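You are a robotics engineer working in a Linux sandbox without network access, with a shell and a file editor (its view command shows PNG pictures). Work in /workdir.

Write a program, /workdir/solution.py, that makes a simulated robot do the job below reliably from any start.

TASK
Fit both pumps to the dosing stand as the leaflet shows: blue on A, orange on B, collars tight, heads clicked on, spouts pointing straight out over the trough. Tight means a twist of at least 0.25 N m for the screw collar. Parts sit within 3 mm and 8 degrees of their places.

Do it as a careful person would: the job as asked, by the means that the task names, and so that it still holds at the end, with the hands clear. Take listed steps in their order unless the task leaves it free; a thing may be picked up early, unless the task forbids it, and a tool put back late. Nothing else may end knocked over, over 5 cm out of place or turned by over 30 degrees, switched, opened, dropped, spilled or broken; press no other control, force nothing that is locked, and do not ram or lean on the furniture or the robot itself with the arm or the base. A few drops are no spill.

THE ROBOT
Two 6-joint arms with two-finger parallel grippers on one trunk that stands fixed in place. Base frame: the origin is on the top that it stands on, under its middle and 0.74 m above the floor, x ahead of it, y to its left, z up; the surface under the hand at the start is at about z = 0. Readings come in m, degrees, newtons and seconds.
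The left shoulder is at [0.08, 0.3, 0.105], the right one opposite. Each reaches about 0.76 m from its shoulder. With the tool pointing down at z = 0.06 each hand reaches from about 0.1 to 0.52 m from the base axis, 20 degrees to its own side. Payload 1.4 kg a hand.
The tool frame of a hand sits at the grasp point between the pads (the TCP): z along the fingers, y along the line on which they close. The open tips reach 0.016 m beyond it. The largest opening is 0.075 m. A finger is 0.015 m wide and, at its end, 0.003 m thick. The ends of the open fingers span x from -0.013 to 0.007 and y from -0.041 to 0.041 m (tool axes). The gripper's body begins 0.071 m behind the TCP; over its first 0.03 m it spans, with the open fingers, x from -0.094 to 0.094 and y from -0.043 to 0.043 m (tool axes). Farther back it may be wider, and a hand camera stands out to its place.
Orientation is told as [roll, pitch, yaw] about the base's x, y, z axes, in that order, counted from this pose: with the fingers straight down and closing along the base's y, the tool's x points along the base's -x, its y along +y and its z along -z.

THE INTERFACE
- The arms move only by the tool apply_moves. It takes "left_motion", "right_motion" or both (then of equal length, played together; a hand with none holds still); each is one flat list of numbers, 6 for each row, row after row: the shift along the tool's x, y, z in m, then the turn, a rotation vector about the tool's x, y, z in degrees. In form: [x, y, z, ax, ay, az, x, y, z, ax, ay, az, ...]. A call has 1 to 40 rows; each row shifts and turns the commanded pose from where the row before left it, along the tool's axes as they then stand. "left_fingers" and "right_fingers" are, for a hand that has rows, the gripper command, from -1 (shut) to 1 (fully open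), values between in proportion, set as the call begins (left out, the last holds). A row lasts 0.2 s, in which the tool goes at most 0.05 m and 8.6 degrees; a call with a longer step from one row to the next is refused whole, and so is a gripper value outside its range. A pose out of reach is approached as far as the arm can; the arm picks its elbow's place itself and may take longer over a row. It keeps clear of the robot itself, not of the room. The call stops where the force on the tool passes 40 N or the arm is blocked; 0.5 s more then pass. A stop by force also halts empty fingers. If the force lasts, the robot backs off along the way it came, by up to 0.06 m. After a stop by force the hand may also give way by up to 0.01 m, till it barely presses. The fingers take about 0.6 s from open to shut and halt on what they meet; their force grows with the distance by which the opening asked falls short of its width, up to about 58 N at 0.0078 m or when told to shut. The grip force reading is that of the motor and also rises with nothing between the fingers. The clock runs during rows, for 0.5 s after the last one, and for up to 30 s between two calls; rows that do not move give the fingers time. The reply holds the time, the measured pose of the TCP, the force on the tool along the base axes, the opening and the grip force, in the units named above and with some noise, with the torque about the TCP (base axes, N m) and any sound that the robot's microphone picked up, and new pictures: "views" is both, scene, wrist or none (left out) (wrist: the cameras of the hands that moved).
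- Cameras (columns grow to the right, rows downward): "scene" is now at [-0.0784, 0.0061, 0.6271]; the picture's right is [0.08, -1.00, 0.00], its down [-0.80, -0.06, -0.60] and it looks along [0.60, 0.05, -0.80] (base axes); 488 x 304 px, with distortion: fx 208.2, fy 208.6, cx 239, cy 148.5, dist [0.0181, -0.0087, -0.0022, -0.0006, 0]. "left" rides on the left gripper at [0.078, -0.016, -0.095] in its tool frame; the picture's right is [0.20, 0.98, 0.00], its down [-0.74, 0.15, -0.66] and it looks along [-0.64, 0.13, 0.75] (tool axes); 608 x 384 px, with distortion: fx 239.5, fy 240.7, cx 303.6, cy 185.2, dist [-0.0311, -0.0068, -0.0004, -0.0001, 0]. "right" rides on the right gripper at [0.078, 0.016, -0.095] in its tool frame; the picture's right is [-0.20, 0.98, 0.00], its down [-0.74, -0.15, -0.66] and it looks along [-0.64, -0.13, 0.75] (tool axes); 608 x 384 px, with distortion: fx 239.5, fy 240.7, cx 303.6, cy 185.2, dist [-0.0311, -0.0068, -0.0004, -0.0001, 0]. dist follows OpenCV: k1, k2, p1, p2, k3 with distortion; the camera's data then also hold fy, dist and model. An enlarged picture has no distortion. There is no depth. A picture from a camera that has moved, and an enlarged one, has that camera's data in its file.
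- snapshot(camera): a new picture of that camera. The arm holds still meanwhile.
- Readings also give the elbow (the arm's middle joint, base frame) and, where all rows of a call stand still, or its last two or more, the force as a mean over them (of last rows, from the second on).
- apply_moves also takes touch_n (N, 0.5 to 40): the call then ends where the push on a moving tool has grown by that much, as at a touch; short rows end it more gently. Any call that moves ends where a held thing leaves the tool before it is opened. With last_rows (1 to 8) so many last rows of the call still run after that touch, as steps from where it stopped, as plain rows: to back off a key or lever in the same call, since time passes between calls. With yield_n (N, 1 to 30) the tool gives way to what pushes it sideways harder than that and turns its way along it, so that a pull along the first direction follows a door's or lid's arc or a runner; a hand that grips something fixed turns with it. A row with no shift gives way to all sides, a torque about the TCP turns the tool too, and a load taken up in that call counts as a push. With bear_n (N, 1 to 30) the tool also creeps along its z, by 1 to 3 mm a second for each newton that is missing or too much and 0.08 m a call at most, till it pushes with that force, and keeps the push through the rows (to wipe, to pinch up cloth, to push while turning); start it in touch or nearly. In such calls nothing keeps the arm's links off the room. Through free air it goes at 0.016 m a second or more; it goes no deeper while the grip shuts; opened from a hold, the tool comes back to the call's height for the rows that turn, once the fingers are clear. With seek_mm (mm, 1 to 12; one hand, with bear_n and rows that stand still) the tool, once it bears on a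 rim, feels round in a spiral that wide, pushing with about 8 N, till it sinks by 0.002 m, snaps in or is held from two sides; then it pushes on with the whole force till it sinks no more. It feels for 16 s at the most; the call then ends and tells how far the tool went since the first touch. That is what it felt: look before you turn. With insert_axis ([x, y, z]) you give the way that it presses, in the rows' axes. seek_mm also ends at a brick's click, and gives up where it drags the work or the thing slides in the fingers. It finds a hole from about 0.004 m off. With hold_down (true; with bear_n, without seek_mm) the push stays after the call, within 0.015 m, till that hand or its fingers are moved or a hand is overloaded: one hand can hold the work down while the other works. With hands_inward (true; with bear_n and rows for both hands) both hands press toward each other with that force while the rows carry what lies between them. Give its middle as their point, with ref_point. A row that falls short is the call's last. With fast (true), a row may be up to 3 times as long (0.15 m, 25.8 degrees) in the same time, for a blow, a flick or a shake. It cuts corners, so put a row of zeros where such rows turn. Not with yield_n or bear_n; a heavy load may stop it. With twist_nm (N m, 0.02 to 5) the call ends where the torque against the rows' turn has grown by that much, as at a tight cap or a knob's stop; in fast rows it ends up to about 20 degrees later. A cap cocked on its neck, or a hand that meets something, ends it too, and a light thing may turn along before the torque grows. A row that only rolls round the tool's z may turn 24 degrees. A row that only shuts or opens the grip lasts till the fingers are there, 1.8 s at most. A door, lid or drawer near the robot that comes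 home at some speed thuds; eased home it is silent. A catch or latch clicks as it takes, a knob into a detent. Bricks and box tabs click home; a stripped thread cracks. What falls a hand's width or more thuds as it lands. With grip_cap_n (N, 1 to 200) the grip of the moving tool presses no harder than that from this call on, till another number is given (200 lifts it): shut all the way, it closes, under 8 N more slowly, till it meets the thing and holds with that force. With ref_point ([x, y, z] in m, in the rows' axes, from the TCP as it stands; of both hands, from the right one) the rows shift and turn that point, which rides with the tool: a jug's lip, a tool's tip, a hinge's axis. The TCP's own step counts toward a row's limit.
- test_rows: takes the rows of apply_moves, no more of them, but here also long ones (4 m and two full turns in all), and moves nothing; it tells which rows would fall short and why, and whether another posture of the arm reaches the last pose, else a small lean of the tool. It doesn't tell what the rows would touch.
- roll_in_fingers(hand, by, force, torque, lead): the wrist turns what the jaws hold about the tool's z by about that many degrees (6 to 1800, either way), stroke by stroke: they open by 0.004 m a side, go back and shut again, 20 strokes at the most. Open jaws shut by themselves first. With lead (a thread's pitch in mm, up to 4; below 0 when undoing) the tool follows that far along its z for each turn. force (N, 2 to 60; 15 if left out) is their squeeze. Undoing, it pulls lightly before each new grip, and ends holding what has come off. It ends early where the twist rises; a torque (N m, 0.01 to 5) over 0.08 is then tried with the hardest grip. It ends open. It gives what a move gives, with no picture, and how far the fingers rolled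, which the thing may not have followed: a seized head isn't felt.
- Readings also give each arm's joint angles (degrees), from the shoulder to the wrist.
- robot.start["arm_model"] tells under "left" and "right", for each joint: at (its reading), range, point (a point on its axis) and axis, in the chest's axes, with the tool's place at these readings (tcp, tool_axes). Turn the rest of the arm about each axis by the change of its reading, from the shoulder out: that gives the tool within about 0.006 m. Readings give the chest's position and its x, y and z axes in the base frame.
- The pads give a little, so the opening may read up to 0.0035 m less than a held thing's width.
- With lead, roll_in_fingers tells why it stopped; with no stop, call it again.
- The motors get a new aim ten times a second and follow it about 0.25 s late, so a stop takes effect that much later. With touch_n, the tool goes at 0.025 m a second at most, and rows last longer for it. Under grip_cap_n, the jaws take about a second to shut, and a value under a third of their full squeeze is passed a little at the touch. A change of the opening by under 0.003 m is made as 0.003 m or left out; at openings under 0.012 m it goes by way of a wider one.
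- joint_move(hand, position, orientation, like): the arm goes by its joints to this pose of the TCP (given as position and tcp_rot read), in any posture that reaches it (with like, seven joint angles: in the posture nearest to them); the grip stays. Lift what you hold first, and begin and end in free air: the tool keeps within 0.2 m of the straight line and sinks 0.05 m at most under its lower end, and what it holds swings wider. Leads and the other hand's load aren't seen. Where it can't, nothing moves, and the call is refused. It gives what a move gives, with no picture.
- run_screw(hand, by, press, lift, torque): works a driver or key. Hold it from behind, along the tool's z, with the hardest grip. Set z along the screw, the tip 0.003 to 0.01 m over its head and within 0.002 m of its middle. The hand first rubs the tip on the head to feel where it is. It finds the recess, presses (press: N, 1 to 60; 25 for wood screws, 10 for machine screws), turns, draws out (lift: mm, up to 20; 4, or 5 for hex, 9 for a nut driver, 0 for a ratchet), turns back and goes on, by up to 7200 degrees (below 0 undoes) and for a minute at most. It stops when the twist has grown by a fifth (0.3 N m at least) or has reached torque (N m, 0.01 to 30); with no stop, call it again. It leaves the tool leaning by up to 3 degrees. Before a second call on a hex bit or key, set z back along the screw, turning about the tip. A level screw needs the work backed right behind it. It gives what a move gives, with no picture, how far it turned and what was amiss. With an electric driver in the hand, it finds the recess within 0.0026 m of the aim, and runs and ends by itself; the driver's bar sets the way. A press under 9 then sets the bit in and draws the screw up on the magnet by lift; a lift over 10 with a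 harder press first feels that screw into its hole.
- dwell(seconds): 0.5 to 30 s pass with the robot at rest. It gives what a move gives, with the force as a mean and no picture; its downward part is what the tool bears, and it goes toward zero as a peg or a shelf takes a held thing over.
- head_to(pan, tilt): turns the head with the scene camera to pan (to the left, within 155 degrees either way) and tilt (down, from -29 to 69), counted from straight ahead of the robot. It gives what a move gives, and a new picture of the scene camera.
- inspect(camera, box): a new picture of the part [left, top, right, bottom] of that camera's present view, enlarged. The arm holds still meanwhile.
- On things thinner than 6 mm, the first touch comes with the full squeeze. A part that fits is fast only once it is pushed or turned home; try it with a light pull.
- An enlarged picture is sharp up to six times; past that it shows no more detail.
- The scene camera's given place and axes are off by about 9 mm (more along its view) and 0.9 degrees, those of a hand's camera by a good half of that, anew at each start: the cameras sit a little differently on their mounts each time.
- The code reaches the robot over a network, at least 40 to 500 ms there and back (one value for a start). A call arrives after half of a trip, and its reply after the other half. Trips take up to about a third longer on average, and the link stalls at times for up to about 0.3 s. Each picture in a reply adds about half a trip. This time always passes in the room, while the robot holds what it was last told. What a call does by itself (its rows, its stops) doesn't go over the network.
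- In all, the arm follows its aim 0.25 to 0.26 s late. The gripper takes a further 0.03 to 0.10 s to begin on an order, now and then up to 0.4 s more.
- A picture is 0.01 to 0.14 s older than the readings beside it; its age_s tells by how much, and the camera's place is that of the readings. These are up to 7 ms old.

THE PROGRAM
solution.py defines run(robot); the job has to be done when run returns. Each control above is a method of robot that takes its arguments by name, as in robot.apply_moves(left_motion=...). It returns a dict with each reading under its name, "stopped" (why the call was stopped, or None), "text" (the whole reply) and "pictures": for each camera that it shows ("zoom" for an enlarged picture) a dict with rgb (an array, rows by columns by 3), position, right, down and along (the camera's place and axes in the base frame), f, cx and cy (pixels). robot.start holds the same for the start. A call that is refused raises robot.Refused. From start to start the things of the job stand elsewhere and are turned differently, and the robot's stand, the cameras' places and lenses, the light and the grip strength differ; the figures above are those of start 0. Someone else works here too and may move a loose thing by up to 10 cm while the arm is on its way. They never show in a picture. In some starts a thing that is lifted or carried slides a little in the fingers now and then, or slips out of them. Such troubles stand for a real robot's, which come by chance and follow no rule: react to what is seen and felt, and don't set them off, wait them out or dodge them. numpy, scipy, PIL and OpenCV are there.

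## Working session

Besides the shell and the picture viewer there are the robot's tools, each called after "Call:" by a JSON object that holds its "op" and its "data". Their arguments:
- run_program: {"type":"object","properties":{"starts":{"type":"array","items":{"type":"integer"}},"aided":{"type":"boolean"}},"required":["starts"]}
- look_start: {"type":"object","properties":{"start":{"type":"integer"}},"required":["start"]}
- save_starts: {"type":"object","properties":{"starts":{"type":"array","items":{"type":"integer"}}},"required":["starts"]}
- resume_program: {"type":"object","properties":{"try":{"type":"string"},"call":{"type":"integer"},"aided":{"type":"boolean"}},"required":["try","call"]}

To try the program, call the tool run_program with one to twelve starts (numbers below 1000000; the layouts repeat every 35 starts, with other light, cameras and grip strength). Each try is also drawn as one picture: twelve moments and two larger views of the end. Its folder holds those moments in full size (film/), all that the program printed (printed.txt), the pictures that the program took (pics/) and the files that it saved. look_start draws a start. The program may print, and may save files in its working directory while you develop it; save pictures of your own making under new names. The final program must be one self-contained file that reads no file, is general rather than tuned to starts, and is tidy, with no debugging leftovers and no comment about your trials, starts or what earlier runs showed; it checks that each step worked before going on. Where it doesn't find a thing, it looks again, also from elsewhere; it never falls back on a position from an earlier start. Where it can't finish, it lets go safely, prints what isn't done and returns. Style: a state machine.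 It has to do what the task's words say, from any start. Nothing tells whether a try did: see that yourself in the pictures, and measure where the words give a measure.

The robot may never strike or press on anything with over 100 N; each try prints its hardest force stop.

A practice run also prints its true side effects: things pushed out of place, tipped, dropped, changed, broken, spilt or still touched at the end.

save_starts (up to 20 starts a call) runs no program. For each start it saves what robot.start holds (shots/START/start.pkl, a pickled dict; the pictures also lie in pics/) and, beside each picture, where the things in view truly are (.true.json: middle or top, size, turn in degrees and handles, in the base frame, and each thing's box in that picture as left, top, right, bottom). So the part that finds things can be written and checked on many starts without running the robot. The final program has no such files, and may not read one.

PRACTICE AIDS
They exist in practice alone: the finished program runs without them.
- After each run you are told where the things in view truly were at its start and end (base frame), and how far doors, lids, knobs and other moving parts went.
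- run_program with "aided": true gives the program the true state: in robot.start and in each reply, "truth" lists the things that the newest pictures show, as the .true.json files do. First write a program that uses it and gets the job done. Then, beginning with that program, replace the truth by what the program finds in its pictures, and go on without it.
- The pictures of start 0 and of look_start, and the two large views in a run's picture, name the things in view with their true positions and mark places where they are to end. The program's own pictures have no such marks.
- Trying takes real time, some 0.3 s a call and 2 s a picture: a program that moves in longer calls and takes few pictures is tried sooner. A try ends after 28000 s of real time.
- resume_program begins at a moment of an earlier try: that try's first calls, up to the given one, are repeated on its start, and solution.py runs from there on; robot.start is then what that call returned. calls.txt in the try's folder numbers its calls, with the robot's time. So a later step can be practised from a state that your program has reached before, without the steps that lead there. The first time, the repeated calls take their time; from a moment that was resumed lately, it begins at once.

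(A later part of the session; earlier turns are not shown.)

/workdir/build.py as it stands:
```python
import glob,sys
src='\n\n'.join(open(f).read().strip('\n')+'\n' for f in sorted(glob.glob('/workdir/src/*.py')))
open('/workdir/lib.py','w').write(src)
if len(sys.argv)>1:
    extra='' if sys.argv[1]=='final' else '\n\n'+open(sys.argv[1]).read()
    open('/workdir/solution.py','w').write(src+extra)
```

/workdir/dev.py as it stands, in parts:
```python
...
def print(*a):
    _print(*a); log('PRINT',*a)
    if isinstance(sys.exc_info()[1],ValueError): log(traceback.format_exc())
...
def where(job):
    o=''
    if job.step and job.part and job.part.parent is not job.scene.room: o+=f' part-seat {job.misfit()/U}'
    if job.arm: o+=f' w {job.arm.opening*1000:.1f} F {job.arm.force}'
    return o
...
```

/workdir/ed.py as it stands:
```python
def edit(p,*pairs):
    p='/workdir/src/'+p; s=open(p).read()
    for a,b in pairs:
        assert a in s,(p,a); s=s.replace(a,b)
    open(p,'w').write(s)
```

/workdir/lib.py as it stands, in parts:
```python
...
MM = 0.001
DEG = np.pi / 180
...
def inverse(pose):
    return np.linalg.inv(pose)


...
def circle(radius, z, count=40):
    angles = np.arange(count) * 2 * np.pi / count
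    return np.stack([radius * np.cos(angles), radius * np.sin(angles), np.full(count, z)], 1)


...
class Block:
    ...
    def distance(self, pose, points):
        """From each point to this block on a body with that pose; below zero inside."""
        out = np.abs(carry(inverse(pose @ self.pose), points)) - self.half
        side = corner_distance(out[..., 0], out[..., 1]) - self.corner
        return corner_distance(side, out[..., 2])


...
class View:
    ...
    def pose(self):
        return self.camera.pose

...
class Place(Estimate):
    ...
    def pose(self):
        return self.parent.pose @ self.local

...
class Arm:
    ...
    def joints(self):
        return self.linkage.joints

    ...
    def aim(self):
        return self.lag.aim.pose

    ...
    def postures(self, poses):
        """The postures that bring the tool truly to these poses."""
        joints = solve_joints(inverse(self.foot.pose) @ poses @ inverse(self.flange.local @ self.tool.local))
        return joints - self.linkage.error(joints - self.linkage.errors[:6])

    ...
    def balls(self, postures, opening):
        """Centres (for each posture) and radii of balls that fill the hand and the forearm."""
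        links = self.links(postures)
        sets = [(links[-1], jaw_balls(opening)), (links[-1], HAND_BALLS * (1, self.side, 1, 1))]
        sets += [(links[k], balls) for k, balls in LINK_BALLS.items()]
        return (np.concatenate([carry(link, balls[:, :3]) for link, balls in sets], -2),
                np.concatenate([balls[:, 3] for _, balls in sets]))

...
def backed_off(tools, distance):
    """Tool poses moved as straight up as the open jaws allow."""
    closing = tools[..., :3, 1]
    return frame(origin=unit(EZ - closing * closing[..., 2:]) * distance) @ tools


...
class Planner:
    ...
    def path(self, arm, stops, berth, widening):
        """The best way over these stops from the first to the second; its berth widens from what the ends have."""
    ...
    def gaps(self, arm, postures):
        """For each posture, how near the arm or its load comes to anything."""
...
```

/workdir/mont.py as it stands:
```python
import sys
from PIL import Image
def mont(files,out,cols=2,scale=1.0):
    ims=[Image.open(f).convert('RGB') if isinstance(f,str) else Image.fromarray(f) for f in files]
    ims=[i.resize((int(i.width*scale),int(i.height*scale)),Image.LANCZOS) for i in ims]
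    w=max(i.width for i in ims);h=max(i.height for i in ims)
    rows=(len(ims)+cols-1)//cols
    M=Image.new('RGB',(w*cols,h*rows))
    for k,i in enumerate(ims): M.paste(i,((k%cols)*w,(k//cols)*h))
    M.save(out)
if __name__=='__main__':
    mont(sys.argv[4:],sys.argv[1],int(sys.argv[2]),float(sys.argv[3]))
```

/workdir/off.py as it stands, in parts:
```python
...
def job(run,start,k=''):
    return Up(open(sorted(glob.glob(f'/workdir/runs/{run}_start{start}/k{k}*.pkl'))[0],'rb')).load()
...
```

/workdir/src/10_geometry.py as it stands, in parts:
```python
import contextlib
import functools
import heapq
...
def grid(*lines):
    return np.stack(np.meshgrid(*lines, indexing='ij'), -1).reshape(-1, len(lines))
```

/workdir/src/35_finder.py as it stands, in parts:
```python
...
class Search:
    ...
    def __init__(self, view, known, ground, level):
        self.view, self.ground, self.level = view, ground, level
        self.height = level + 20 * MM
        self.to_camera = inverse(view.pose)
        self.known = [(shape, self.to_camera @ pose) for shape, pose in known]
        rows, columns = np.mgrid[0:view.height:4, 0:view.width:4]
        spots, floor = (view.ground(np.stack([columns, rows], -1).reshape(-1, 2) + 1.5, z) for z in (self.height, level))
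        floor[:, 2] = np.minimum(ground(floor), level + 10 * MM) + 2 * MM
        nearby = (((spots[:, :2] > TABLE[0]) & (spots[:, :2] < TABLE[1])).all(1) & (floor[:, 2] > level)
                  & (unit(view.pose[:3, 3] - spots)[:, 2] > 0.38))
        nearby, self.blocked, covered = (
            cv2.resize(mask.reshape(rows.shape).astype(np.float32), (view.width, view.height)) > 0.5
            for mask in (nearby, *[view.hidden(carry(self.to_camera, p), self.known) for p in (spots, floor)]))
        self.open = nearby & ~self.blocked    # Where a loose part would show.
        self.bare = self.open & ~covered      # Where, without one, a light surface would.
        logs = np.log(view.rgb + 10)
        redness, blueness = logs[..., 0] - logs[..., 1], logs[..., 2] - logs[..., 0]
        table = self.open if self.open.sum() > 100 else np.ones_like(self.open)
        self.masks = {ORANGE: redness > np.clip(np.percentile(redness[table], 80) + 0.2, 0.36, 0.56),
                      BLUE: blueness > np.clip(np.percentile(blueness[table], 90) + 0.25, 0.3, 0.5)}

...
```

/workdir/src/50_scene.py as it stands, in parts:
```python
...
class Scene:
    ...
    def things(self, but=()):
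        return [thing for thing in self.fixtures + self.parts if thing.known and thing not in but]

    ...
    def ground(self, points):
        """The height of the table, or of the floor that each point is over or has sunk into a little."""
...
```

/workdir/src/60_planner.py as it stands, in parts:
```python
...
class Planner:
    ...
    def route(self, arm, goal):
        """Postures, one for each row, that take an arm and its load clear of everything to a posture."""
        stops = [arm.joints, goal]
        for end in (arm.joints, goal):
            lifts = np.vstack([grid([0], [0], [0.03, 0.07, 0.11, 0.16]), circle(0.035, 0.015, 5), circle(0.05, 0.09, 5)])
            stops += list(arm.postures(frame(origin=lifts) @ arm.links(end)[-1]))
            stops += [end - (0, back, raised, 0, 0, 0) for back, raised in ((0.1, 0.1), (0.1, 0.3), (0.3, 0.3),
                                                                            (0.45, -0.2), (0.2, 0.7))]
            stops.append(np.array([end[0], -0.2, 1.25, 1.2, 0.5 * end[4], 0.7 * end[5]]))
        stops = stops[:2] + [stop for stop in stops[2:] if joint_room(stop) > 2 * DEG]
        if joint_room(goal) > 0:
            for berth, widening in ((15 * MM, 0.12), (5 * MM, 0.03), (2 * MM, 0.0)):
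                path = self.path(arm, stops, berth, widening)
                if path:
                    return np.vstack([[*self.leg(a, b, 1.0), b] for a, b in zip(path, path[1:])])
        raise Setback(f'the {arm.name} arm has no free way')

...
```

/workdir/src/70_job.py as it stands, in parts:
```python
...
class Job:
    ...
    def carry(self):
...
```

```bash
cd /workdir; cat src/30_vision.py src/40_belief.py
```

```text
# ---------------------------------------------------------------- pictures

class View:
    """A picture with its lens. Poses that its methods take are in the camera's frame."""

    def __init__(self, picture, camera=None):
        self.camera = camera
        self.rgb = cv2.GaussianBlur(np.asarray(picture['rgb'], np.float32), (0, 0), 0.7)
        self.height, self.width = self.rgb.shape[:2]
        self.focal = np.array([picture['f'], picture.get('fy', picture['f'])], float)
        self.centre = np.array([picture['cx'], picture['cy']], float) - 0.5
        self.dist = np.asarray(picture.get('dist', np.zeros(5)), float)
        axes = np.array([picture['right'], picture['down'], picture['along']], float).T
        self.told = frame(Rotation.from_matrix(axes).as_matrix(), picture['position'])
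        self.blurred = {}

    @property
    def pose(self):
        return self.camera.pose

    def pixels(self, points):
        flat = points[..., :2] / np.maximum(points[..., 2:], 1e-3)
        if self.dist.any():
            k1, k2, p1, p2, k3 = self.dist
            x, y = np.clip(flat[..., 0], -2, 2), np.clip(flat[..., 1], -2, 2)
            r2 = np.minimum(x * x + y * y, 2.8)
            flat = flat * (1 + r2 * (k1 + r2 * (k2 + r2 * k3)))[..., None] + np.stack(
                [2 * p1 * x * y + p2 * (r2 + 2 * x * x), p1 * (r2 + 2 * y * y) + 2 * p2 * x * y], -1)
        return flat * self.focal + self.centre

    def within(self, pixels, border=0):
        return ((pixels >= border) & (pixels <= [self.width - 1 - border, self.height - 1 - border])).all(-1)

    def ground(self, pixels, z):
        """The points of the room at height z that show at these pixels."""
        rays = np.ones(pixels.shape[:-1] + (3,))
        rays[..., :2] = (pixels - self.centre) / self.focal
        for _ in range(4 * self.dist.any()):
            rays[..., :2] += (pixels - self.pixels(rays)) / self.focal
        rays = rays @ self.pose[:3, :3].T
        return self.pose[:3, 3] + rays * (z - self.pose[2, 3]) / np.minimum(rays[..., 2:], -1e-3)

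    def contrasts(self, blur):
        """For each paint, an image that is higher on that paint."""
        if blur not in self.blurred:
            logs = np.log(self.rgb + 10)
            self.blurred[blur] = cv2.GaussianBlur(logs, (0, 0), blur) @ CONTRAST.T
        return self.blurred[blur]

    def step_across(self, pixels, normals, paints, reach):
        """How clearly, up to 1, each paint ends within reach of its pixel."""
        image = self.contrasts(round(0.3 + 0.35 * reach, 1))
        sides = []
        for sign in (-1, 1):
            at = np.rint(pixels + sign * reach * normals).astype(np.int32)
            sides.append(image[np.clip(at[..., 1], 0, self.height - 1),
                               np.clip(at[..., 0], 0, self.width - 1), paints])
        return np.clip(sides[0] - sides[1], -0.3, 1.0) * self.within(pixels)

    def faces(self, shape, pose):
        """The triangles of a shape that face the camera."""
        eye = inverse(pose)[:3, 3]
        front = ((eye - shape.triangles[:, 0]) * shape.facing).sum(1) > 0
        triangles = carry(pose, shape.triangles[front])
        return triangles[triangles[:, :, 2].min(1) > 0.005]

    def cover(self, bodies, grow=0):
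        """The mask of the pixels that the bodies (shape, pose) fill."""
        mask = np.zeros((self.height, self.width), np.uint8)
        for shape, pose in bodies:
            corners = np.clip(self.pixels(self.faces(shape, pose)), -5000, 5000)
            for triangle in np.rint(corners * 16).astype(np.int32):
                cv2.fillConvexPoly(mask, triangle, 1, shift=4)
        return cv2.dilate(mask, np.ones((2 * grow + 1,) * 2, np.uint8)) > 0

    def hidden(self, points, bodies):
        """Which of the points lie behind one of the bodies (shape, pose)."""
        result = np.zeros(len(points), bool)
        depth = length(points)
        rays = points / depth[:, None]
        for shape, pose in bodies:
            middle = carry(pose, shape.middle)
            near = np.flatnonzero(~result & (length(np.cross(rays, middle)) < shape.radius)
                                  & (depth > length(middle) - shape.radius))
            if not len(near):
                continue
            a, b, c = self.faces(shape, pose).transpose(1, 0, 2)
            through = np.ones((len(near), len(a)), bool)
            for p, q in ((a, b), (b, c), (c, a)):
                through &= rays[near] @ np.cross(p, q).T <= 0
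            ray, face = np.nonzero(through)
            normal = np.cross(b - a, c - a)[face]
            hit = (normal * a[face]).sum(1) / np.minimum((normal * rays[near[ray]]).sum(1), -1e-15)
            result[near[ray[hit < depth[near[ray]] - 1.2 * MM]]] = True
        return result


class Edges:
    """The visible edge samples of one body in one view, and the picture's edges near them."""

    def __init__(self, view, shape, pose, others=(), limit=400):
        index, outline, paint = shape.edges_from(inverse(pose)[:3, 3])
        points = carry(pose, shape.points[index])
        pixels = view.pixels(points)
        along = view.pixels(points + shape.tangents[index] @ pose[:3, :3].T) - pixels
        keep = np.flatnonzero(view.within(pixels, 3) & (points[:, 2] > 0.02))
        framed = max(len(keep), 1) / max(len(index), 1)
        run = np.cumsum(length(along[keep]))
        if len(keep):
            keep = keep[np.diff(run // max(2.0, run[-1] / (2 * limit)), prepend=-1) > 0]
        keep = keep[~view.hidden(points[keep], [(shape, pose)])]
        self.expected = max(len(keep), 1) / framed
        keep = keep[~view.hidden(points[keep], others)]
        bulge = unit(shape.normals[index[keep]].sum(1)) @ pose[:3, :3].T
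        outward = view.pixels(points[keep] + bulge * MM) - pixels[keep]
        normals = unit(along[keep] @ [[0, -1], [1, 0]])
        self.normals = normals * np.where((normals * outward).sum(1) < 0, -1, 1)[:, None]
        self.view, self.index, self.points = view, index[keep], shape.points[index[keep]]
        self.pixels, self.outline, self.paint = pixels[keep], outline[keep], paint[keep]

    def probe(self, reach):
        """Finds the best edges of the picture along each sample's normal."""
        steps = np.arange(-int(reach) - 4, int(reach) + 5)
        if not len(self.points):
            self.offsets = self.scores = np.zeros((0, 1))
            return
        line = self.pixels[:, None] + steps[:, None] * self.normals[:, None]
        beside = (self.normals @ [[0, 1], [-1, 0]])[:, None]
        colours = np.mean([cv2.remap(self.view.rgb, (line + side * beside).astype(np.float32), None,
                                     cv2.INTER_LINEAR, borderMode=cv2.BORDER_REPLICATE)
                           for side in (-1.2, 0, 1.2)], 0)
        slope = length(colours[:, 3:-1] - colours[:, 1:-3])
        before, here, after = slope[:, :-2], slope[:, 1:-1], slope[:, 2:]
        logs = np.log(colours + 10)
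        change = logs[:, 1:-5] - logs[:, 5:-1]
        painted = np.clip(np.einsum('nkc,nc->nk', change, CONTRAST[self.paint]), 0, 1) ** 2
        plain = np.clip(length(change) / 0.35, 0, 1) ** 2
        score = np.where(self.outline[:, None], np.maximum(painted, 0.15 * plain), 0.4 * plain)
        score = score * ((here >= before) & (here > after))
        offset = steps[3:-3] + np.clip(0.5 * (after - before) / np.maximum(2 * here - before - after, 1e-3), -1, 1)
        best = np.argsort(-score, 1)[:, :5]
        self.offsets = np.take_along_axis(offset, best, 1)
        self.scores = np.take_along_axis(score, best, 1)

    def moved(self, pose):
        """How far along its normal each sample lies from where it was probed."""
        return ((self.view.pixels(carry(pose, self.points)) - self.pixels) * self.normals).sum(1)

    def pull(self, moved, spread):
        """The distance from each sample to the edge that it likely belongs to, and how likely."""
        gaps = self.offsets - moved[:, None]
        odds = self.scores * np.exp(-0.5 * (gaps / spread) ** 2)
        total = odds.sum(1)
        return (odds * gaps).sum(1) / (total + 1e-9), total / (total + 0.2)

    def slopes(self, pose):
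        """How each sample moves along its normal with a twist of the body."""
        points = carry(pose, self.points)
        here = self.view.pixels(points)
        pushes = np.stack([((self.view.pixels(points + 1e-5 * axis) - here) * self.normals).sum(1)
                           for axis in pose[:3, :3].T], 1) * 1e5
        return np.hstack([pushes, np.cross(self.points, pushes)])


class Fit:
    """Twists bodies (shape, pose in the camera's frame) until their edges lie on the picture's.

    prior is the covariance of all their twists; reaches are the search widths of the rounds, in pixels.
    """

    def __init__(self, view, bodies, others, prior, reaches, start=None):
        count = len(bodies)
        twists = np.zeros((count, 6)) if start is None else start.reshape(count, 6)
        firmness = inverse(prior)
        for reach in reaches:
            placed = [(shape, pose @ nudge(twist)) for (shape, pose), twist in zip(bodies, twists)]
            self.edges = [Edges(view, *placed[k], placed[:k] + placed[k + 1:] + others) for k in range(count)]
            slopes = [edges.slopes(pose) for edges, (_, pose) in zip(self.edges, placed)]
            for edges in self.edges:
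                edges.probe(reach)
            for spread in np.geomspace(reach / 2, max(reach / 6, 1.0), 8):
                information, pull = firmness.copy(), -firmness @ twists.ravel()
                self.odds = []
                for k, edges in enumerate(self.edges):
                    gaps, odds = edges.pull(edges.moved(bodies[k][1] @ nudge(twists[k])), spread)
                    # Samples of one body err together, so many of them count as fewer.
                    weighted = slopes[k].T * odds / (0.5 + len(odds) / 150) / max(spread / 2, 1.0)
                    own = slice(6 * k, 6 * k + 6)
                    information[own, own] += weighted @ slopes[k]
                    pull[own] += weighted @ gaps
                    self.odds.append(odds)
                twists = twists + np.linalg.solve(information, pull).reshape(count, 6)
        self.twists = twists.ravel()
        self.covariance = inverse(information)
        self.strain = np.sqrt(self.twists @ firmness @ self.twists)
        self.poses = [pose @ nudge(twist) for (_, pose), twist in zip(bodies, twists)]
        self.hits = np.array([(odds > 0.2).sum() for odds in self.odds])
        self.support = self.hits / np.maximum([len(odds) for odds in self.odds], 1)


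def narrowing(reach, last=4.0):
    """Search widths from this one down to the last."""
    reach = max(reach, 1.5 * last)
    return np.geomspace(reach, last, int(np.ceil(np.log2(reach / last))) + 1)


def best_fit(view, bodies, others, prior):
    """A fit whose search is as wide as the prior is vague; a wide one is tried from several starts."""
    edges = [Edges(view, *body, bodies[:k] + bodies[k + 1:] + others, 100) for k, body in enumerate(bodies)]
    slopes = block_diag(*[e.slopes(pose) for e, (_, pose) in zip(edges, bodies)])
    reach = min(2.5 * np.percentile(np.sqrt(((slopes @ prior) * slopes).sum(1)), 90), 60) if len(slopes) else 0
    fits = [Fit(view, bodies, others, prior, narrowing(reach))]
    if reach > 14:
        starts = np.random.default_rng(0).normal(size=(600, len(prior))) @ np.linalg.cholesky(prior).T
        scores = np.zeros(len(starts))
        for e, (_, pose), twists in zip(edges, bodies, starts.reshape(len(starts), -1, 1, 6).swapaxes(0, 1)):
            points = e.points[e.outline]
            pixels = view.pixels(carry(pose, points + twists[..., :3] + np.cross(twists[..., 3:], points)))
            scores += view.step_across(pixels, e.normals[e.outline], e.paint[e.outline], round(reach / 6)).sum(1)
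        fits += [Fit(view, bodies, others, prior, narrowing(reach / 2), starts[k])
                 for k in np.argsort(-scores)[:1 if fits[0].support.min() > 0.85 else 4]]
        fits += [Fit(view, bodies, others, prior, narrowing(9), start / 2) for start in starts[:10 // len(bodies) ** 2]]
    return max(fits, key=lambda fit: (np.concatenate(fit.odds) - 0.2).sum() / (len(slopes) + 1) - 0.01 * fit.strain)
# ---------------------------------------------------------------- where everything is believed to be

def spread_of(millimetres, degrees):
    """The covariance of a twist with these deviations (one number, or one for each axis)."""
    return np.diag(np.concatenate([np.ones(3) * millimetres * MM, np.ones(3) * degrees * DEG]) ** 2)


class Room:
    """The base frame. It keeps one Kalman filter over all that is estimated in it."""

    pose = np.eye(4)

    def __init__(self):
        self.room = self
        self.covariance = np.zeros((0, 0))
        self.estimates = []

    def gain(self):
        return np.zeros((6, len(self.covariance)))

    def join(self, estimate, covariance):
        start = len(self.covariance)
        self.covariance = block_diag(self.covariance, covariance)
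        self.estimates.append(estimate)
        return slice(start, len(self.covariance))

    def learn(self, gains, prior, values, posterior):
        """Takes in a measurement of the numbers that these gains give, told as its prior and posterior."""
        weights = self.covariance @ gains.T @ inverse(prior)
        covariance = self.covariance - weights @ (prior - posterior) @ weights.T
        self.covariance = (covariance + covariance.T) / 2
        change = weights @ values
        for estimate in self.estimates:
            estimate.correct(change[estimate.span])

    def measure(self, gains, values, noise):
        """Takes in a plain measurement with that covariance."""
        prior = gains @ self.covariance @ gains.T + noise
        self.learn(gains, prior, values, 0 * prior)


class Estimate:
    """Some of the filter's numbers."""

    def __init__(self, room, covariance, values=None):
        self.room, self.values = room, values
        self.span = room.join(self, covariance)

    def correct(self, change):
        self.values = self.values + change

    def loosen(self, covariance, kept=1.0):
        """Adds doubt, and keeps only that share of the old one."""
        self.room.covariance[self.span] *= kept
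        self.room.covariance[:, self.span] *= kept
        self.room.covariance[self.span, self.span] += covariance


class Place(Estimate):
    """A frame whose pose on its parent is uncertain."""

    def __init__(self, parent, local, covariance):
        super().__init__(parent.room, covariance)
        self.parent, self.local = parent, local

    @property
    def pose(self):
        return self.parent.pose @ self.local

    def own_gain(self):
        return np.eye(6)

    def gain(self):
        """How this frame twists with each number of the filter."""
        gain = transfer(inverse(self.local)) @ self.parent.gain()
        gain[:, self.span] += self.own_gain()
        return gain

    def gain_from(self, other):
        return self.gain() - transfer(inverse(self.pose) @ other.pose) @ other.gain()

    def correct(self, change):
        self.local = self.local @ nudge(change)

    def put(self, parent, local, covariance):
        self.parent, self.local = parent, local
        self.loosen(covariance, 0.0)

    def remap(self, gain):
        mapping = np.eye(len(self.room.covariance))
        mapping[self.span] = gain
        self.room.covariance = mapping @ self.room.covariance @ mapping.T

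    def attach(self, parent):
        """Changes the parent and stays where it is."""
        self.remap(self.gain_from(parent))
        self.parent, self.local = parent, inverse(parent.pose) @ self.pose

    def reframe(self, change):
        """Moves the frame on a body that looks the same afterwards."""
        self.remap(transfer(inverse(change)) @ self.gain_from(self.parent))
        self.local = self.local @ change


class Linkage(Place):
    """An arm from foot to tool. Each joint is off its reading by a fixed angle and by its sag."""

    def __init__(self, foot):
        super().__init__(foot, np.eye(4), np.diag([0.03] * 6 + [0.001, 0.005, 0.005, 0.02, 0.02, 0.001]) ** 2)
        self.errors = np.zeros(12)
        self.joints = np.zeros(6)

    def error(self, joints):
        return self.errors[:6] + self.errors[6:] * weight_torques(joints)

    def links(self, joints):
        return link_poses(joints + self.error(joints))

    def set(self, joints):
        self.joints = joints
        self.local = self.links(joints)[-1]

    def own_gain(self):
        slopes = joint_slopes(self.links(self.joints))
        return np.hstack([slopes, slopes * weight_torques(self.joints)])

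    def correct(self, change):
        self.errors = self.errors + change
        self.set(self.joints)


class Lag:
    """Learns how far an arm's joints come to rest from their command.

    Friction holds them back, the more the greater their load; some bias comes and goes with the posture;
    and the pose that the robot has as its aim is known only roughly after a stop.
    """

    BIAS = np.eye(6) * (0.2 * DEG) ** 2

    def __init__(self, aim):
        self.room = Room()
        self.friction = Estimate(self.room, np.diag(np.repeat([0.05, 0.02], 6) * DEG) ** 2, JOINT_FRICTION.ravel())
        self.bias = Estimate(self.room, self.BIAS, np.zeros(6))
        self.aim = Place(self.room, aim, spread_of(0.7, 0.1))

    def at(self, postures, ways):
        """The lag in postures that each joint comes to going that way: -1, 0 or 1."""
        idle, loaded = self.friction.values.reshape(2, 6)
        return ways * (idle + loaded * np.abs(weight_torques(postures))) + self.bias.values

    def leave(self, distance):
        kept = np.exp(-distance)
        self.bias.values = self.bias.values * kept
        self.bias.loosen(self.BIAS * (1.01 - kept ** 2), kept)

    def learn(self, posture, ways, shortfall):
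        gains = np.hstack([np.diag(ways), np.diag(ways * np.abs(weight_torques(posture))), np.eye(6),
                           -np.linalg.pinv(joint_slopes(link_poses(posture)))])
        self.room.measure(gains, np.clip(shortfall, -0.8 * DEG, 0.8 * DEG),
                          np.diag(np.where(ways, 0.15, 0.25) * DEG) ** 2)


class Thing(Place):
    """Something that can be seen. It counts only while it is known where it is."""

    def __init__(self, parent, kind, name):
        super().__init__(parent, np.eye(4), spread_of(0.01, 0.01))
        self.kind, self.name = kind, name
        self.known = False

    @property
    def body(self):
        return self.kind.shape, self.pose

    @property
    def corners(self):
        return carry(self.pose, self.kind.cloud)

    def play(self, millimetres, degrees):
        """The covariance of a move by about this much; a round part's turn about its axis doesn't count."""
        return spread_of(millimetres, np.multiply(degrees, (1, 1, not self.kind.round)))

    @contextlib.contextmanager
    def supposed(self, pose):
        """For trying things out: meanwhile it lies so."""
        local, self.local = self.local, inverse(self.parent.pose) @ pose
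        try:
            yield
        finally:
            self.local = local
```

```bash
cd /workdir; python3 - <<'E'
from ed import edit
edit('10_geometry.py',("import contextlib\n",'''"""Fits two pumps to the dosing stand, in the leaflet's order: barrels, collars, rings, heads.

Models of the things are fitted to the edges in each picture. One Kalman filter learns from these fits where the
things, the cameras and the soft arms truly are. A planner picks grips and ways that keep clear of everything.
Job, at the end of this file, is the state machine that does the work and checks each step.
"""
import contextlib
'''))
edit('35_finder.py',("""        spots, floor = (view.ground(np.stack([columns, rows], -1).reshape(-1, 2) + 1.5, z) for z in (self.height, level))
""","""        pixels = np.stack([columns, rows], -1).reshape(-1, 2) + 1.5
        spots, floor = view.ground(pixels, self.height), view.ground(pixels, level)
"""))
edit('60_planner.py',("""        for end in (arm.joints, goal):
            lifts = np.vstack([grid([0], [0], [0.03, 0.07, 0.11, 0.16]), circle(0.035, 0.015, 5), circle(0.05, 0.09, 5)])
""","""        lifts = np.vstack([grid([0], [0], [0.03, 0.07, 0.11, 0.16]), circle(0.035, 0.015, 5), circle(0.05, 0.09, 5)])
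        for end in (arm.joints, goal):
"""))
E
awk 'length>120{print FILENAME": "FNR": "length}' src/*.py; python3 build.py dev.py; python3 -c "import lib"; cat cfg.json; df -h /workdir | tail -1
```

```text
{"keep":["choose","press","recover"]}
/dev/vda        252G   50G   32G  61% /
```

Call:
{"op": "run_program", "data": {"starts": [72,75,76,77,82,84,89], "aided": true}}

```text
start 72: the program ran to its end; ended at 973 s after 535 calls; force stops 0; side effects: none; picture: runs/028_start72/film.png
truly, at the start (base frame, m): dosing stand middle [0.23, 0.006, 0.057], turned -166.0 degrees; blue pump barrel middle [0.33, 0.261, 0.022], turned -121.0 degrees; blue stroke ring middle [0.23, -0.18, 0.011], turned -115.0 degrees; orange pump barrel middle [0.291, -0.3, 0.022], turned -15.0 degrees; orange stroke ring middle [0.353, 0.188, 0.022], turned 171.0 degrees; screw collar middle [0.267, 0.158, 0.018], turned -102.0 degrees; blue pump head middle [0.433, 0.293, 0.022], turned 72.0 degrees; screw collar middle [0.345, -0.161, 0.016], turned 97.0 degrees; orange pump head middle [0.425, -0.299, 0.022], turned 40.0 degrees; second pump parts board middle [0.336, -0.267, 0.055], turned -89.0 degrees; first pump parts board middle [0.34, 0.225, 0.055], turned -90.0 degrees; pump leaflet middle [0.606, 0.012, 0.133], turned -90.0 degrees
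truly, at the end (base frame, m): dosing stand middle [0.23, 0.006, 0.057], turned -166.0 degrees; blue pump barrel middle [0.292, -0.01, 0.094], turned -53.0 degrees; blue stroke ring middle [0.292, -0.011, 0.127], turned -82.0 degrees; orange pump barrel middle [0.176, -0.039, 0.094], turned 113.0 degrees; orange stroke ring middle [0.176, -0.039, 0.134], turned 118.0 degrees; screw collar middle [0.292, -0.01, 0.111], turned -140.0 degrees; blue pump head middle [0.286, 0.017, 0.177], turned -168.0 degrees; screw collar middle [0.176, -0.038, 0.111], turned 108.0 degrees; orange pump head middle [0.17, -0.012, 0.177], turned -167.0 degrees; second pump parts board middle [0.336, -0.267, 0.055], turned -89.0 degrees; first pump parts board middle [0.34, 0.225, 0.055], turned -90.0 degrees
Setback with the ring of the blue pump: not found where expected: blue ring
Both pumps are fitted.

start 75: the program ran to its end; ended at 1165 s after 566 calls; force stops 0; side effects: none; picture: runs/028_start75/film.png
truly, at the start (base frame, m): dosing stand middle [0.289, -0.048, 0.057], turned -179.0 degrees; blue pump barrel middle [0.181, 0.114, 0.02], turned 121.0 degrees; blue stroke ring middle [0.227, -0.323, 0.014], turned 84.0 degrees; orange pump barrel middle [0.316, -0.301, 0.022], turned 113.0 degrees; orange stroke ring middle [0.306, 0.167, 0.022], turned -54.0 degrees; screw collar middle [0.278, 0.081, 0.018], turned -21.0 degrees; blue pump head middle [0.235, 0.294, 0.016], turned 141.0 degrees; screw collar middle [0.248, -0.218, 0.018], turned 41.0 degrees; orange pump head middle [0.334, -0.428, 0.012], turned -36.0 degrees; second pump parts board middle [0.298, -0.303, 0.055], turned -89.0 degrees; first pump parts board middle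 [0.29, 0.175, 0.055], turned -90.0 degrees; pump leaflet middle [0.558, -0.112, 0.133], turned -89.0 degrees
truly, at the end (base frame, m): dosing stand middle [0.289, -0.048, 0.057], turned -179.0 degrees; blue pump barrel middle [0.346, -0.077, 0.094], turned 37.0 degrees; blue stroke ring middle [0.345, -0.077, 0.127], turned 168.0 degrees; orange pump barrel middle [0.226, -0.078, 0.094], turned 135.0 degrees; orange stroke ring middle [0.226, -0.078, 0.134], turned -84.0 degrees; screw collar middle [0.226, -0.079, 0.111], turned -20.0 degrees; blue pump head middle [0.346, -0.05, 0.177], turned 179.0 degrees; screw collar middle [0.346, -0.077, 0.111], turned 75.0 degrees; orange pump head middle [0.226, -0.051, 0.177], turned 180.0 degrees; second pump parts board middle [0.3, -0.305, 0.055], turned -88.0 degrees
Both pumps are fitted.

start 76: the program ran to its end; ended at 940 s after 521 calls; force stops 0; side effects: none; picture: runs/028_start76/film.png
truly, at the start (base frame, m): dosing stand middle [0.202, -0.019, 0.057], turned -12.0 degrees; blue pump barrel middle [0.282, 0.23, 0.022], turned -47.0 degrees; blue stroke ring middle [0.383, -0.229, 0.014], turned -118.0 degrees; orange pump barrel middle [0.292, -0.234, 0.022], turned -1.0 degrees; orange stroke ring middle [0.276, 0.311, 0.022], turned -19.0 degrees; screw collar middle [0.224, 0.143, 0.018], turned -24.0 degrees; blue pump head middle [0.365, 0.253, 0.022], turned -94.0 degrees; screw collar middle [0.189, -0.198, 0.018], turned -171.0 degrees; orange pump head middle [0.267, -0.346, 0.022], turned 62.0 degrees; second pump parts board middle [0.286, -0.263, 0.055], turned -87.0 degrees; first pump parts board middle [0.29, 0.225, 0.055], turned -90.0 degrees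; pump leaflet middle [0.517, -0.045, 0.133], turned -91.0 degrees
truly, at the end (base frame, m): dosing stand middle [0.202, -0.019, 0.057], turned -12.0 degrees; blue pump barrel middle [0.152, 0.021, 0.094], turned -19.0 degrees; blue stroke ring middle [0.152, 0.022, 0.127], turned -97.0 degrees; orange pump barrel middle [0.27, -0.003, 0.094], turned 131.0 degrees; orange stroke ring middle [0.27, -0.004, 0.134], turned -101.0 degrees; screw collar middle [0.153, 0.022, 0.111], turned -38.0 degrees; blue pump head middle [0.147, -0.006, 0.177], turned -12.0 degrees; screw collar middle [0.27, -0.003, 0.111], turned -126.0 degrees; orange pump head middle [0.264, -0.03, 0.178], turned -12.0 degrees; second pump parts board middle [0.286, -0.263, 0.055], turned -87.0 degrees; first pump parts board middle [0.29, 0.225, 0.055], turned -90.0 degrees
Setback with the ring of the blue pump: not found where expected: blue barrel
Both pumps are fitted.

start 77: the program ran to its end; ended at 992 s after 620 calls; force stops 0; side effects: none; picture: runs/028_start77/film.png
truly, at the start (base frame, m): dosing stand middle [0.259, 0.015, 0.057], turned 1.0 degrees; blue pump barrel middle [0.457, 0.154, 0.014], turned 178.0 degrees; blue stroke ring middle [0.38, -0.188, 0.014], turned -158.0 degrees; orange pump barrel middle [0.425, -0.168, 0.02], turned -168.0 degrees; orange stroke ring middle [0.288, 0.226, 0.022], turned 101.0 degrees; screw collar middle [0.321, 0.149, 0.018], turned -43.0 degrees; blue pump head middle [0.367, 0.305, 0.022], turned 79.0 degrees; screw collar middle [0.325, -0.199, 0.018], turned 179.0 degrees; orange pump head middle [0.413, -0.311, 0.022], turned -56.0 degrees; second pump parts board middle [0.354, -0.271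, 0.055], turned -83.0 degrees; first pump parts board middle [0.34, 0.225, 0.055], turned -90.0 degrees; pump leaflet middle [0.575, -0.02, 0.133], turned -90.0 degrees
truly, at the end (base frame, m): dosing stand middle [0.259, 0.015, 0.057], turned 0.0 degrees; blue pump barrel middle [0.203, 0.044, 0.094], turned 101.0 degrees; blue stroke ring middle [0.203, 0.044, 0.127], turned -47.0 degrees; orange pump barrel middle [0.324, 0.045, 0.094], turned 88.0 degrees; orange stroke ring middle [0.323, 0.045, 0.134], turned 117.0 degrees; screw collar middle [0.323, 0.045, 0.111], turned -122.0 degrees; blue pump head middle [0.203, 0.017, 0.177], turned 0.0 degrees; screw collar middle [0.203, 0.044, 0.111], turned -137.0 degrees; orange pump head middle [0.324, 0.017, 0.178], turned 1.0 degrees; second pump parts board middle [0.354, -0.272, 0.055], turned -83.0 degrees; first pump parts board middle [0.34, 0.225, 0.055], turned -90.0 degrees
Setback with the barrel of the orange pump: something holds the right hand back
Setback with the collar of the orange pump: not found where expected: blue ring, orange head, right board
Both pumps are fitted.

start 82: the program ran to its end; ended at 971 s after 558 calls; force stops 0; side effects: none; picture: runs/028_start82/film.png
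truly, at the start (base frame, m): dosing stand middle [0.27, 0.008, 0.057], turned -2.0 degrees; blue pump barrel middle [0.422, 0.179, 0.022], turned -8.0 degrees; blue stroke ring middle [0.33, -0.256, 0.014], turned -172.0 degrees; orange pump barrel middle [0.276, -0.252, 0.022], turned -139.0 degrees; orange stroke ring middle [0.267, 0.346, 0.013], turned 171.0 degrees; screw collar middle [0.278, 0.163, 0.018], turned 87.0 degrees; blue pump head middle [0.382, 0.31, 0.022], turned -172.0 degrees; screw collar middle [0.27, -0.179, 0.018], turned -176.0 degrees; orange pump head middle [0.353, -0.348, 0.022], turned 176.0 degrees; second pump parts board middle [0.34, -0.269, 0.055], turned -97.0 degrees; first pump parts board middle [0.34, 0.225, 0.055], turned -90.0 degrees; pump leaflet middle [0.592, -0.001, 0.133], turned -93.0 degrees
truly, at the end (base frame, m): dosing stand middle [0.27, 0.008, 0.057], turned -2.0 degrees; blue pump barrel middle [0.215, 0.04, 0.094], turned 43.0 degrees; blue stroke ring middle [0.214, 0.04, 0.127], turned 29.0 degrees; orange pump barrel middle [0.334, 0.037, 0.094], turned 132.0 degrees; orange stroke ring middle [0.334, 0.037, 0.134], turned -1.0 degrees; screw collar middle [0.215, 0.04, 0.111], turned 40.0 degrees; blue pump head middle [0.214, 0.013, 0.178], turned -2.0 degrees; screw collar middle [0.335, 0.036, 0.111], turned 171.0 degrees; orange pump head middle [0.333, 0.01, 0.178], turned -2.0 degrees; second pump parts board middle [0.34, -0.269, 0.055], turned -97.0 degrees; first pump parts board middle [0.34, 0.225, 0.055], turned -90.0 degrees
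Both pumps are fitted.

start 84: the program ran to its end; ended at 996 s after 521 calls; force stops 0; side effects: none; picture: runs/028_start84/film.png
truly, at the start (base frame, m): dosing stand middle [0.336, -0.032, 0.057], turned -90.0 degrees; blue pump barrel middle [0.357, 0.141, 0.022], turned -108.0 degrees; blue stroke ring middle [0.258, -0.328, 0.014], turned -2.0 degrees; orange pump barrel middle [0.448, -0.267, 0.02], turned -92.0 degrees; orange stroke ring middle [0.264, 0.344, 0.013], turned -178.0 degrees; screw collar middle [0.265, 0.235, 0.018], turned -116.0 degrees; blue pump head middle [0.396, 0.317, 0.016], turned -46.0 degrees; screw collar middle [0.314, -0.25, 0.018], turned 155.0 degrees; orange pump head middle [0.352, -0.347, 0.022], turned -5.0 degrees; second pump parts board middle [0.34, -0.265, 0.055], turned -90.0 degrees; first pump parts board middle [0.34, 0.225, 0.055], turned -90.0 degrees; pump leaflet middle [0.605, -0.003, 0.133], turned -92.0 degrees
truly, at the end (base frame, m): dosing stand middle [0.336, -0.032, 0.057], turned -90.0 degrees; blue pump barrel middle [0.367, 0.023, 0.094], turned 131.0 degrees; blue stroke ring middle [0.367, 0.023, 0.127], turned 81.0 degrees; orange pump barrel middle [0.366, -0.096, 0.094], turned -13.0 degrees; orange stroke ring middle [0.365, -0.096, 0.134], turned 40.0 degrees; screw collar middle [0.366, -0.096, 0.111], turned 176.0 degrees; blue pump head middle [0.34, 0.023, 0.177], turned -90.0 degrees; screw collar middle [0.367, 0.024, 0.111], turned 179.0 degrees; orange pump head middle [0.338, -0.096, 0.177], turned -90.0 degrees; second pump parts board middle [0.34, -0.265, 0.055], turned -90.0 degrees; first pump parts board middle [0.34, 0.225, 0.055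], turned -90.0 degrees
Setback with the collar of the orange pump: not found where expected: orange ring
Both pumps are fitted.

start 89: the program ran to its end; ended at 1174 s after 601 calls; force stops 0; side effects: none; picture: runs/028_start89/film.png
truly, at the start (base frame, m): dosing stand middle [0.275, 0.023, 0.057], turned 150.0 degrees; blue pump barrel middle [0.375, 0.255, 0.022], turned 128.0 degrees; blue stroke ring middle [0.257, -0.139, 0.014], turned 131.0 degrees; orange pump barrel middle [0.451, -0.153, 0.019], turned 49.0 degrees; orange stroke ring middle [0.322, 0.392, 0.013], turned -171.0 degrees; screw collar middle [0.292, 0.224, 0.018], turned -87.0 degrees; blue pump head middle [0.274, 0.286, 0.022], turned -98.0 degrees; screw collar middle [0.25, -0.313, 0.015], turned -99.0 degrees; orange pump head middle [0.423, -0.307, 0.022], turned -76.0 degrees; first pump parts board middle [0.34, 0.272, 0.055], turned -87.0 degrees; second pump parts board middle [0.345, -0.211, 0.055], turned -89.0 degrees; pump leaflet middle [0.574, 0.039, 0.133], turned -89.0 degrees
truly, at the end (base frame, m): dosing stand middle [0.275, 0.023, 0.057], turned 150.0 degrees; blue pump barrel middle [0.309, -0.031, 0.094], turned 15.0 degrees; blue stroke ring middle [0.31, -0.031, 0.127], turned 122.0 degrees; orange pump barrel middle [0.204, 0.029, 0.094], turned 121.0 degrees; orange stroke ring middle [0.204, 0.029, 0.134], turned -52.0 degrees; screw collar middle [0.309, -0.031, 0.111], turned -144.0 degrees; blue pump head middle [0.323, -0.008, 0.178], turned 150.0 degrees; screw collar middle [0.205, 0.029, 0.111], turned 10.0 degrees; orange pump head middle [0.217, 0.053, 0.177], turned 150.0 degrees; first pump parts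 board middle [0.34, 0.272, 0.055], turned -87.0 degrees
Setback with the barrel of the blue pump: not found where expected: orange ring
Setback with the barrel of the orange pump: the right arm has no free way
Both pumps are fitted.
```

```bash
cd /workdir; for s in 77 89 76; do echo "== $s"; grep -B9 -A4 "PRINT Setback" runs/028_start$s/log.txt | sed -e 's/ cpu=[0-9]*//; s/the \([a-z]*\) of the \([a-z]*\) pump/\2 \1/; s/  */ /g; s/part-seat/ps/' | cut -c1-170; done
```

```text
== 77
[60] t=124 CHECK blue barrel ps [-0. 0. 0. -0. -0. -0.] w 25.0 F [-0.8 2.2 -2.9]
 [61] see left f467 ok 7
 [62] see scene f1441 ok 2
[62] t=124 CHOOSE blue barrel ps [-0.1 -0.1 -0. 0. 0.1 -0. ] w 25.0 F [-0.8 2.2 -2.9]
[62] t=124 APPROACH orange barrel w 25.0 F [-0.8 2.2 -2.9]
 plan right cost 2.2 at [ 0. 0. 17.] lean 80
 [67] see right f240 ok 6 orange barrel[ 3.4 0.6 -2.6 -0.4 -1.1]
 [68] see right f348 ok 6
[69] t=146 GRASP orange barrel w 24.8 F [-0.3 0.4 0.1]
PRINT Setback with orange barrel: something holds the right hand back
[72] t=149 RECOVER orange barrel w 25.2 F [0.9 5.1 9.4]
 [75] felt miss [-0.2 -1.7 -3.8] w 35.2 F [ 1.2 1.9 -2.3]
[75] t=154 REVIEW orange barrel w 35.2 F [ 1.2 1.9 -2.3]
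 [76] see scene f240 ok 4
--
 [292] Mz -0.02
 [293] Mz -0.06
 [293] felt miss [-0.2 1.4 -0.4] ps [ 0.1 0. -0. 0.2 -0.4 0. ] w 57.8 F [-0.1 4. -4.7]
 [294] see left f715 ok 6 blue barrel[-0.1 1.2 -0.1 0.2 0. ] collar[-0.1 1.2 -0.3 0.1 0.1]
 [295] see scene f1444 ok 2
[295] t=506 CHOOSE blue collar ps [ 0.1 -0.1 -0.1 0.1 -0.2 0. ] w 57.8 F [-0.1 4. -4.7]
[295] t=506 APPROACH orange collar w 57.8 F [-0.1 4. -4.7]
 plan left cost 0.2 at [ 0. 0. 15.] lean 40
 [298] see left f240 ok 7 MISS ['right board', 'blue ring', 'orange head'] orange barrel[-1.7 -1. 0.6 0.1 0. ]
PRINT Setback with orange collar: not found where expected: blue ring, orange head, right board
[298] t=514 RECOVER orange collar w 57.8 F [-0.5 0.2 1.8]
[300] t=518 REVIEW orange collar w 67.8 F [-1.4 -1.2 -1.1]
 [301] see scene f240 ok 4
 [301] see scene f240 ok 0
== 89
 [18] see scene f196 ok 11
 [20] see left f240 ok 9
 [22] see left f240 ok 6
 [25] see right f240 ok 11
 [27] see right f240 ok 7
[27] t=76 CHOOSE blue barrel w 74.9 F [ 1.2 0.4 -0.4]
[27] t=76 APPROACH blue barrel w 74.9 F [ 1.2 0.4 -0.4]
 plan left cost 0.4 at [ 0. 0. 28.] lean 72
 [31] see left f240 ok 4 MISS ['orange ring'] blue barrel[ -5.4 -13.7 -1.9 -0. -1. ]
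PRINT Setback with blue barrel: not found where expected: orange ring
[31] t=93 RECOVER blue barrel w 25.2 F [-2.6 -0.5 -0.2]
[33] t=97 REVIEW blue barrel w 35.4 F [-0.1 -0.4 -0.8]
 [34] see scene f196 ok 4
 [34] see scene f196 ok 0
--
[89] t=174 RELEASE blue barrel ps [ 0.6 -0.4 0.1 0.6 -0. 0.1] w 13.8 F [0.1 0.1 2.1]
 [92] felt miss [0.4 1.3 0.4] ps [ 0. -0. 0. 0. 0. 0.] w 24.7 F [ 0.6 0.4 -2.6]
[92] t=179 CHECK blue barrel ps [ 0. -0. 0. 0. 0. 0.] w 24.7 F [ 0.6 0.4 -2.6]
 [93] see left f409 ok 4 blue barrel[-0.4 -0.5 -0.3 0.7 -0.6]
 [94] see scene f1181 ok 5
[94] t=179 CHOOSE blue barrel ps [ 0.4 -0.2 -0.4 0.3 -0.4 -0. ] w 24.7 F [ 0.6 0.4 -2.6]
[94] t=179 APPROACH orange barrel w 24.7 F [ 0.6 0.4 -2.6]
 plan right cost 9.4 at [ 0. 0. -24.] lean -120
 [98] see right f240 ok 6 orange barrel[ 1.2 1.3 -4. 0.1 -0.4]
PRINT Setback with orange barrel: the right arm has no free way
[98] t=200 RECOVER orange barrel w 32.8 F [5.6 3.7 2.6]
[100] t=203 REVIEW orange barrel w 42.9 F [-3. -3.8 -1. ]
 [101] see scene f196 ok 4
 [101] see scene f196 ok 0
== 76
 [346] see right f881 ok 2
[347] t=694 GRASP blue ring w 35.8 F [0.3 0.5 2.5]
 [349] see right f652 ok 2
[350] t=698 LIFT blue ring ps [ 197.6 278.9 -114.9 1.2 -1.2 78. ] w 24.6 F [-0.7 0.9 1. ]
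 [351] felt miss [ 0.2 -1. -0.1] ps [198.5 279.3 -70.1 1. -1.3 77.9] w 24.6 F [-0.2 0.2 -2.6]
 [352] see right f650 ok 1 blue ring[-1. 0.8 1.1 -0.1 1.9]
[352] t=700 CARRY blue ring ps [197.6 278.9 -69. -0.3 -0.7 77.9] w 24.6 F [-0.2 0.2 -2.6]
 [354] see right f644 ok 1 blue ring[ 0.6 -0. -0.1 -0.1 -2.8]
 [355] see right f240 ok 8 MISS ['blue barrel'] orange barrel[-2.4 -2.6 -0.1 -0.2 0.6] collar[-2.5 -2.7 -0.2 -0.3 0.7] collar[-1.6 -2.7 0.4 -0.3 0.6]
PRINT Setback with blue ring: not found where expected: blue barrel
[355] t=706 RECOVER blue ring ps [ 2.3 1.7 61.7 0.5 -2.8 -0.5] w 24.6 F [ 0.1 -0.7 2.4]
 [357] felt miss [-1.6 -0.2 -0.5] ps [ 2.8 -0.1 106.3 0.4 -2.8 -0.3] w 24.6 F [-3.3 -4.1 -4.7]
[357] t=710 REVIEW blue ring ps [ 2.8 -0.1 106.3 0.4 -2.8 -0.3] w 24.6 F [-3.3 -4.1 -4.7]
 [358] see scene f251 ok 4
```

```bash
cd /workdir; rm -f v/a.png; python3 mont.py v/a.png 3 0.55 runs/028_start77/o067.jpg runs/028_start77/o068.jpg runs/028_start77/o298.jpg runs/028_start89/o031.jpg runs/028_start89/o098.jpg runs/028_start89/o101.jpg; cat > /tmp/t.py <<'E'
import sys; sys.path.insert(0,'/workdir')
from off import *
np.set_printoptions(precision=1,suppress=True)
for s,k in ((77,'072'),(89,'098')):
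    j=job('028',s,k)
    p=j.part; print(p.name,p.known,p.pose[:3,3]*1000,p.pose[:3,2].round(2))
    a=j.arm; print(a.name,a.tool.pose[:3,3]*1000,a.joints/DEG,(a.aim[:3,3]-a.reading[:3,3])*1000, j.planner.gaps(a,a.joints[None])*1000)
    for h in (0,25*MM,45*MM):
        goal=backed_off(j.part.pose@j.plan.tool,h); q=a.postures(goal); print(goal[:3,3]*1000,q/DEG, j.planner.gaps(a,q[None])*1000)
    c,r=a.balls(a.joints[None],a.opening)
    for t in j.scene.things():
        g=np.min([b.distance(t.pose,c[0])-r for b in t.kind.blocks],0); k=g.argmin()
        if g[k]<0.02: print('  ',t.name,round(g[k]*1000,1),carry(inverse(a.tool.pose),c[0,k])*1000,r[k]*1000)
    k=(c[0,:,2]-r).argmin(); print('   table',(c[0,k,2]-r[k])*1000,carry(inverse(a.tool.pose),c[0,k])*1000,r[k]*1000)
E
python3 /tmp/t.py
```

```text
orange barrel True [ 423.8 -149.    15.5] [ 0.1  1.  -0.2]
right [ 423.4 -133.9   37. ] [ 37.3  45.3  68.3  74.8 -23.7  45.3] [ -1.4  -1.  -29.9] [-0.6]
[ 424.5 -132.4   21.1] [ 36.8  46.6  69.   72.7 -22.1  45.4] [1.8]
[ 420.4 -131.9   45.8] [ 37.2  44.7  66.7  77.  -22.   45. ] [6.2]
[ 417.  -131.6   65.5] [ 37.5  43.5  64.3  80.7 -22.   44.7] [23.]
   orange barrel -0.6 [ 4.3 14.2 14.6] 1.5415194346289758
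   table 17.408348108437302 [-5.9 14.2 14.6] 1.5415194346289758
orange barrel True [ 482.8 -168.7   15.6] [ 0.8 -0.6 -0.1]
right [ 485.  -134.6   97.3] [ 36.1  42.5  61.8  85.5 -28.1 107.8] [-0.7 -1.1 -3.8] [26.7]
[ 465.9 -150.9   26.4] [ 35.9  44.4  75.3  76.5 -28.1 108.1] [4.1]
[ 470.9 -144.4   50. ] [ 36.2  45.2  68.4  82.8 -28.1 107.8] [5.3]
[ 475.  -139.1   68.8] [ 36.4  46.4  61.9  88.1 -28.  107.5] [11.4]
   table 76.43317318356108 [ -5.9 -18.   14.6] 1.5415194346289758
```

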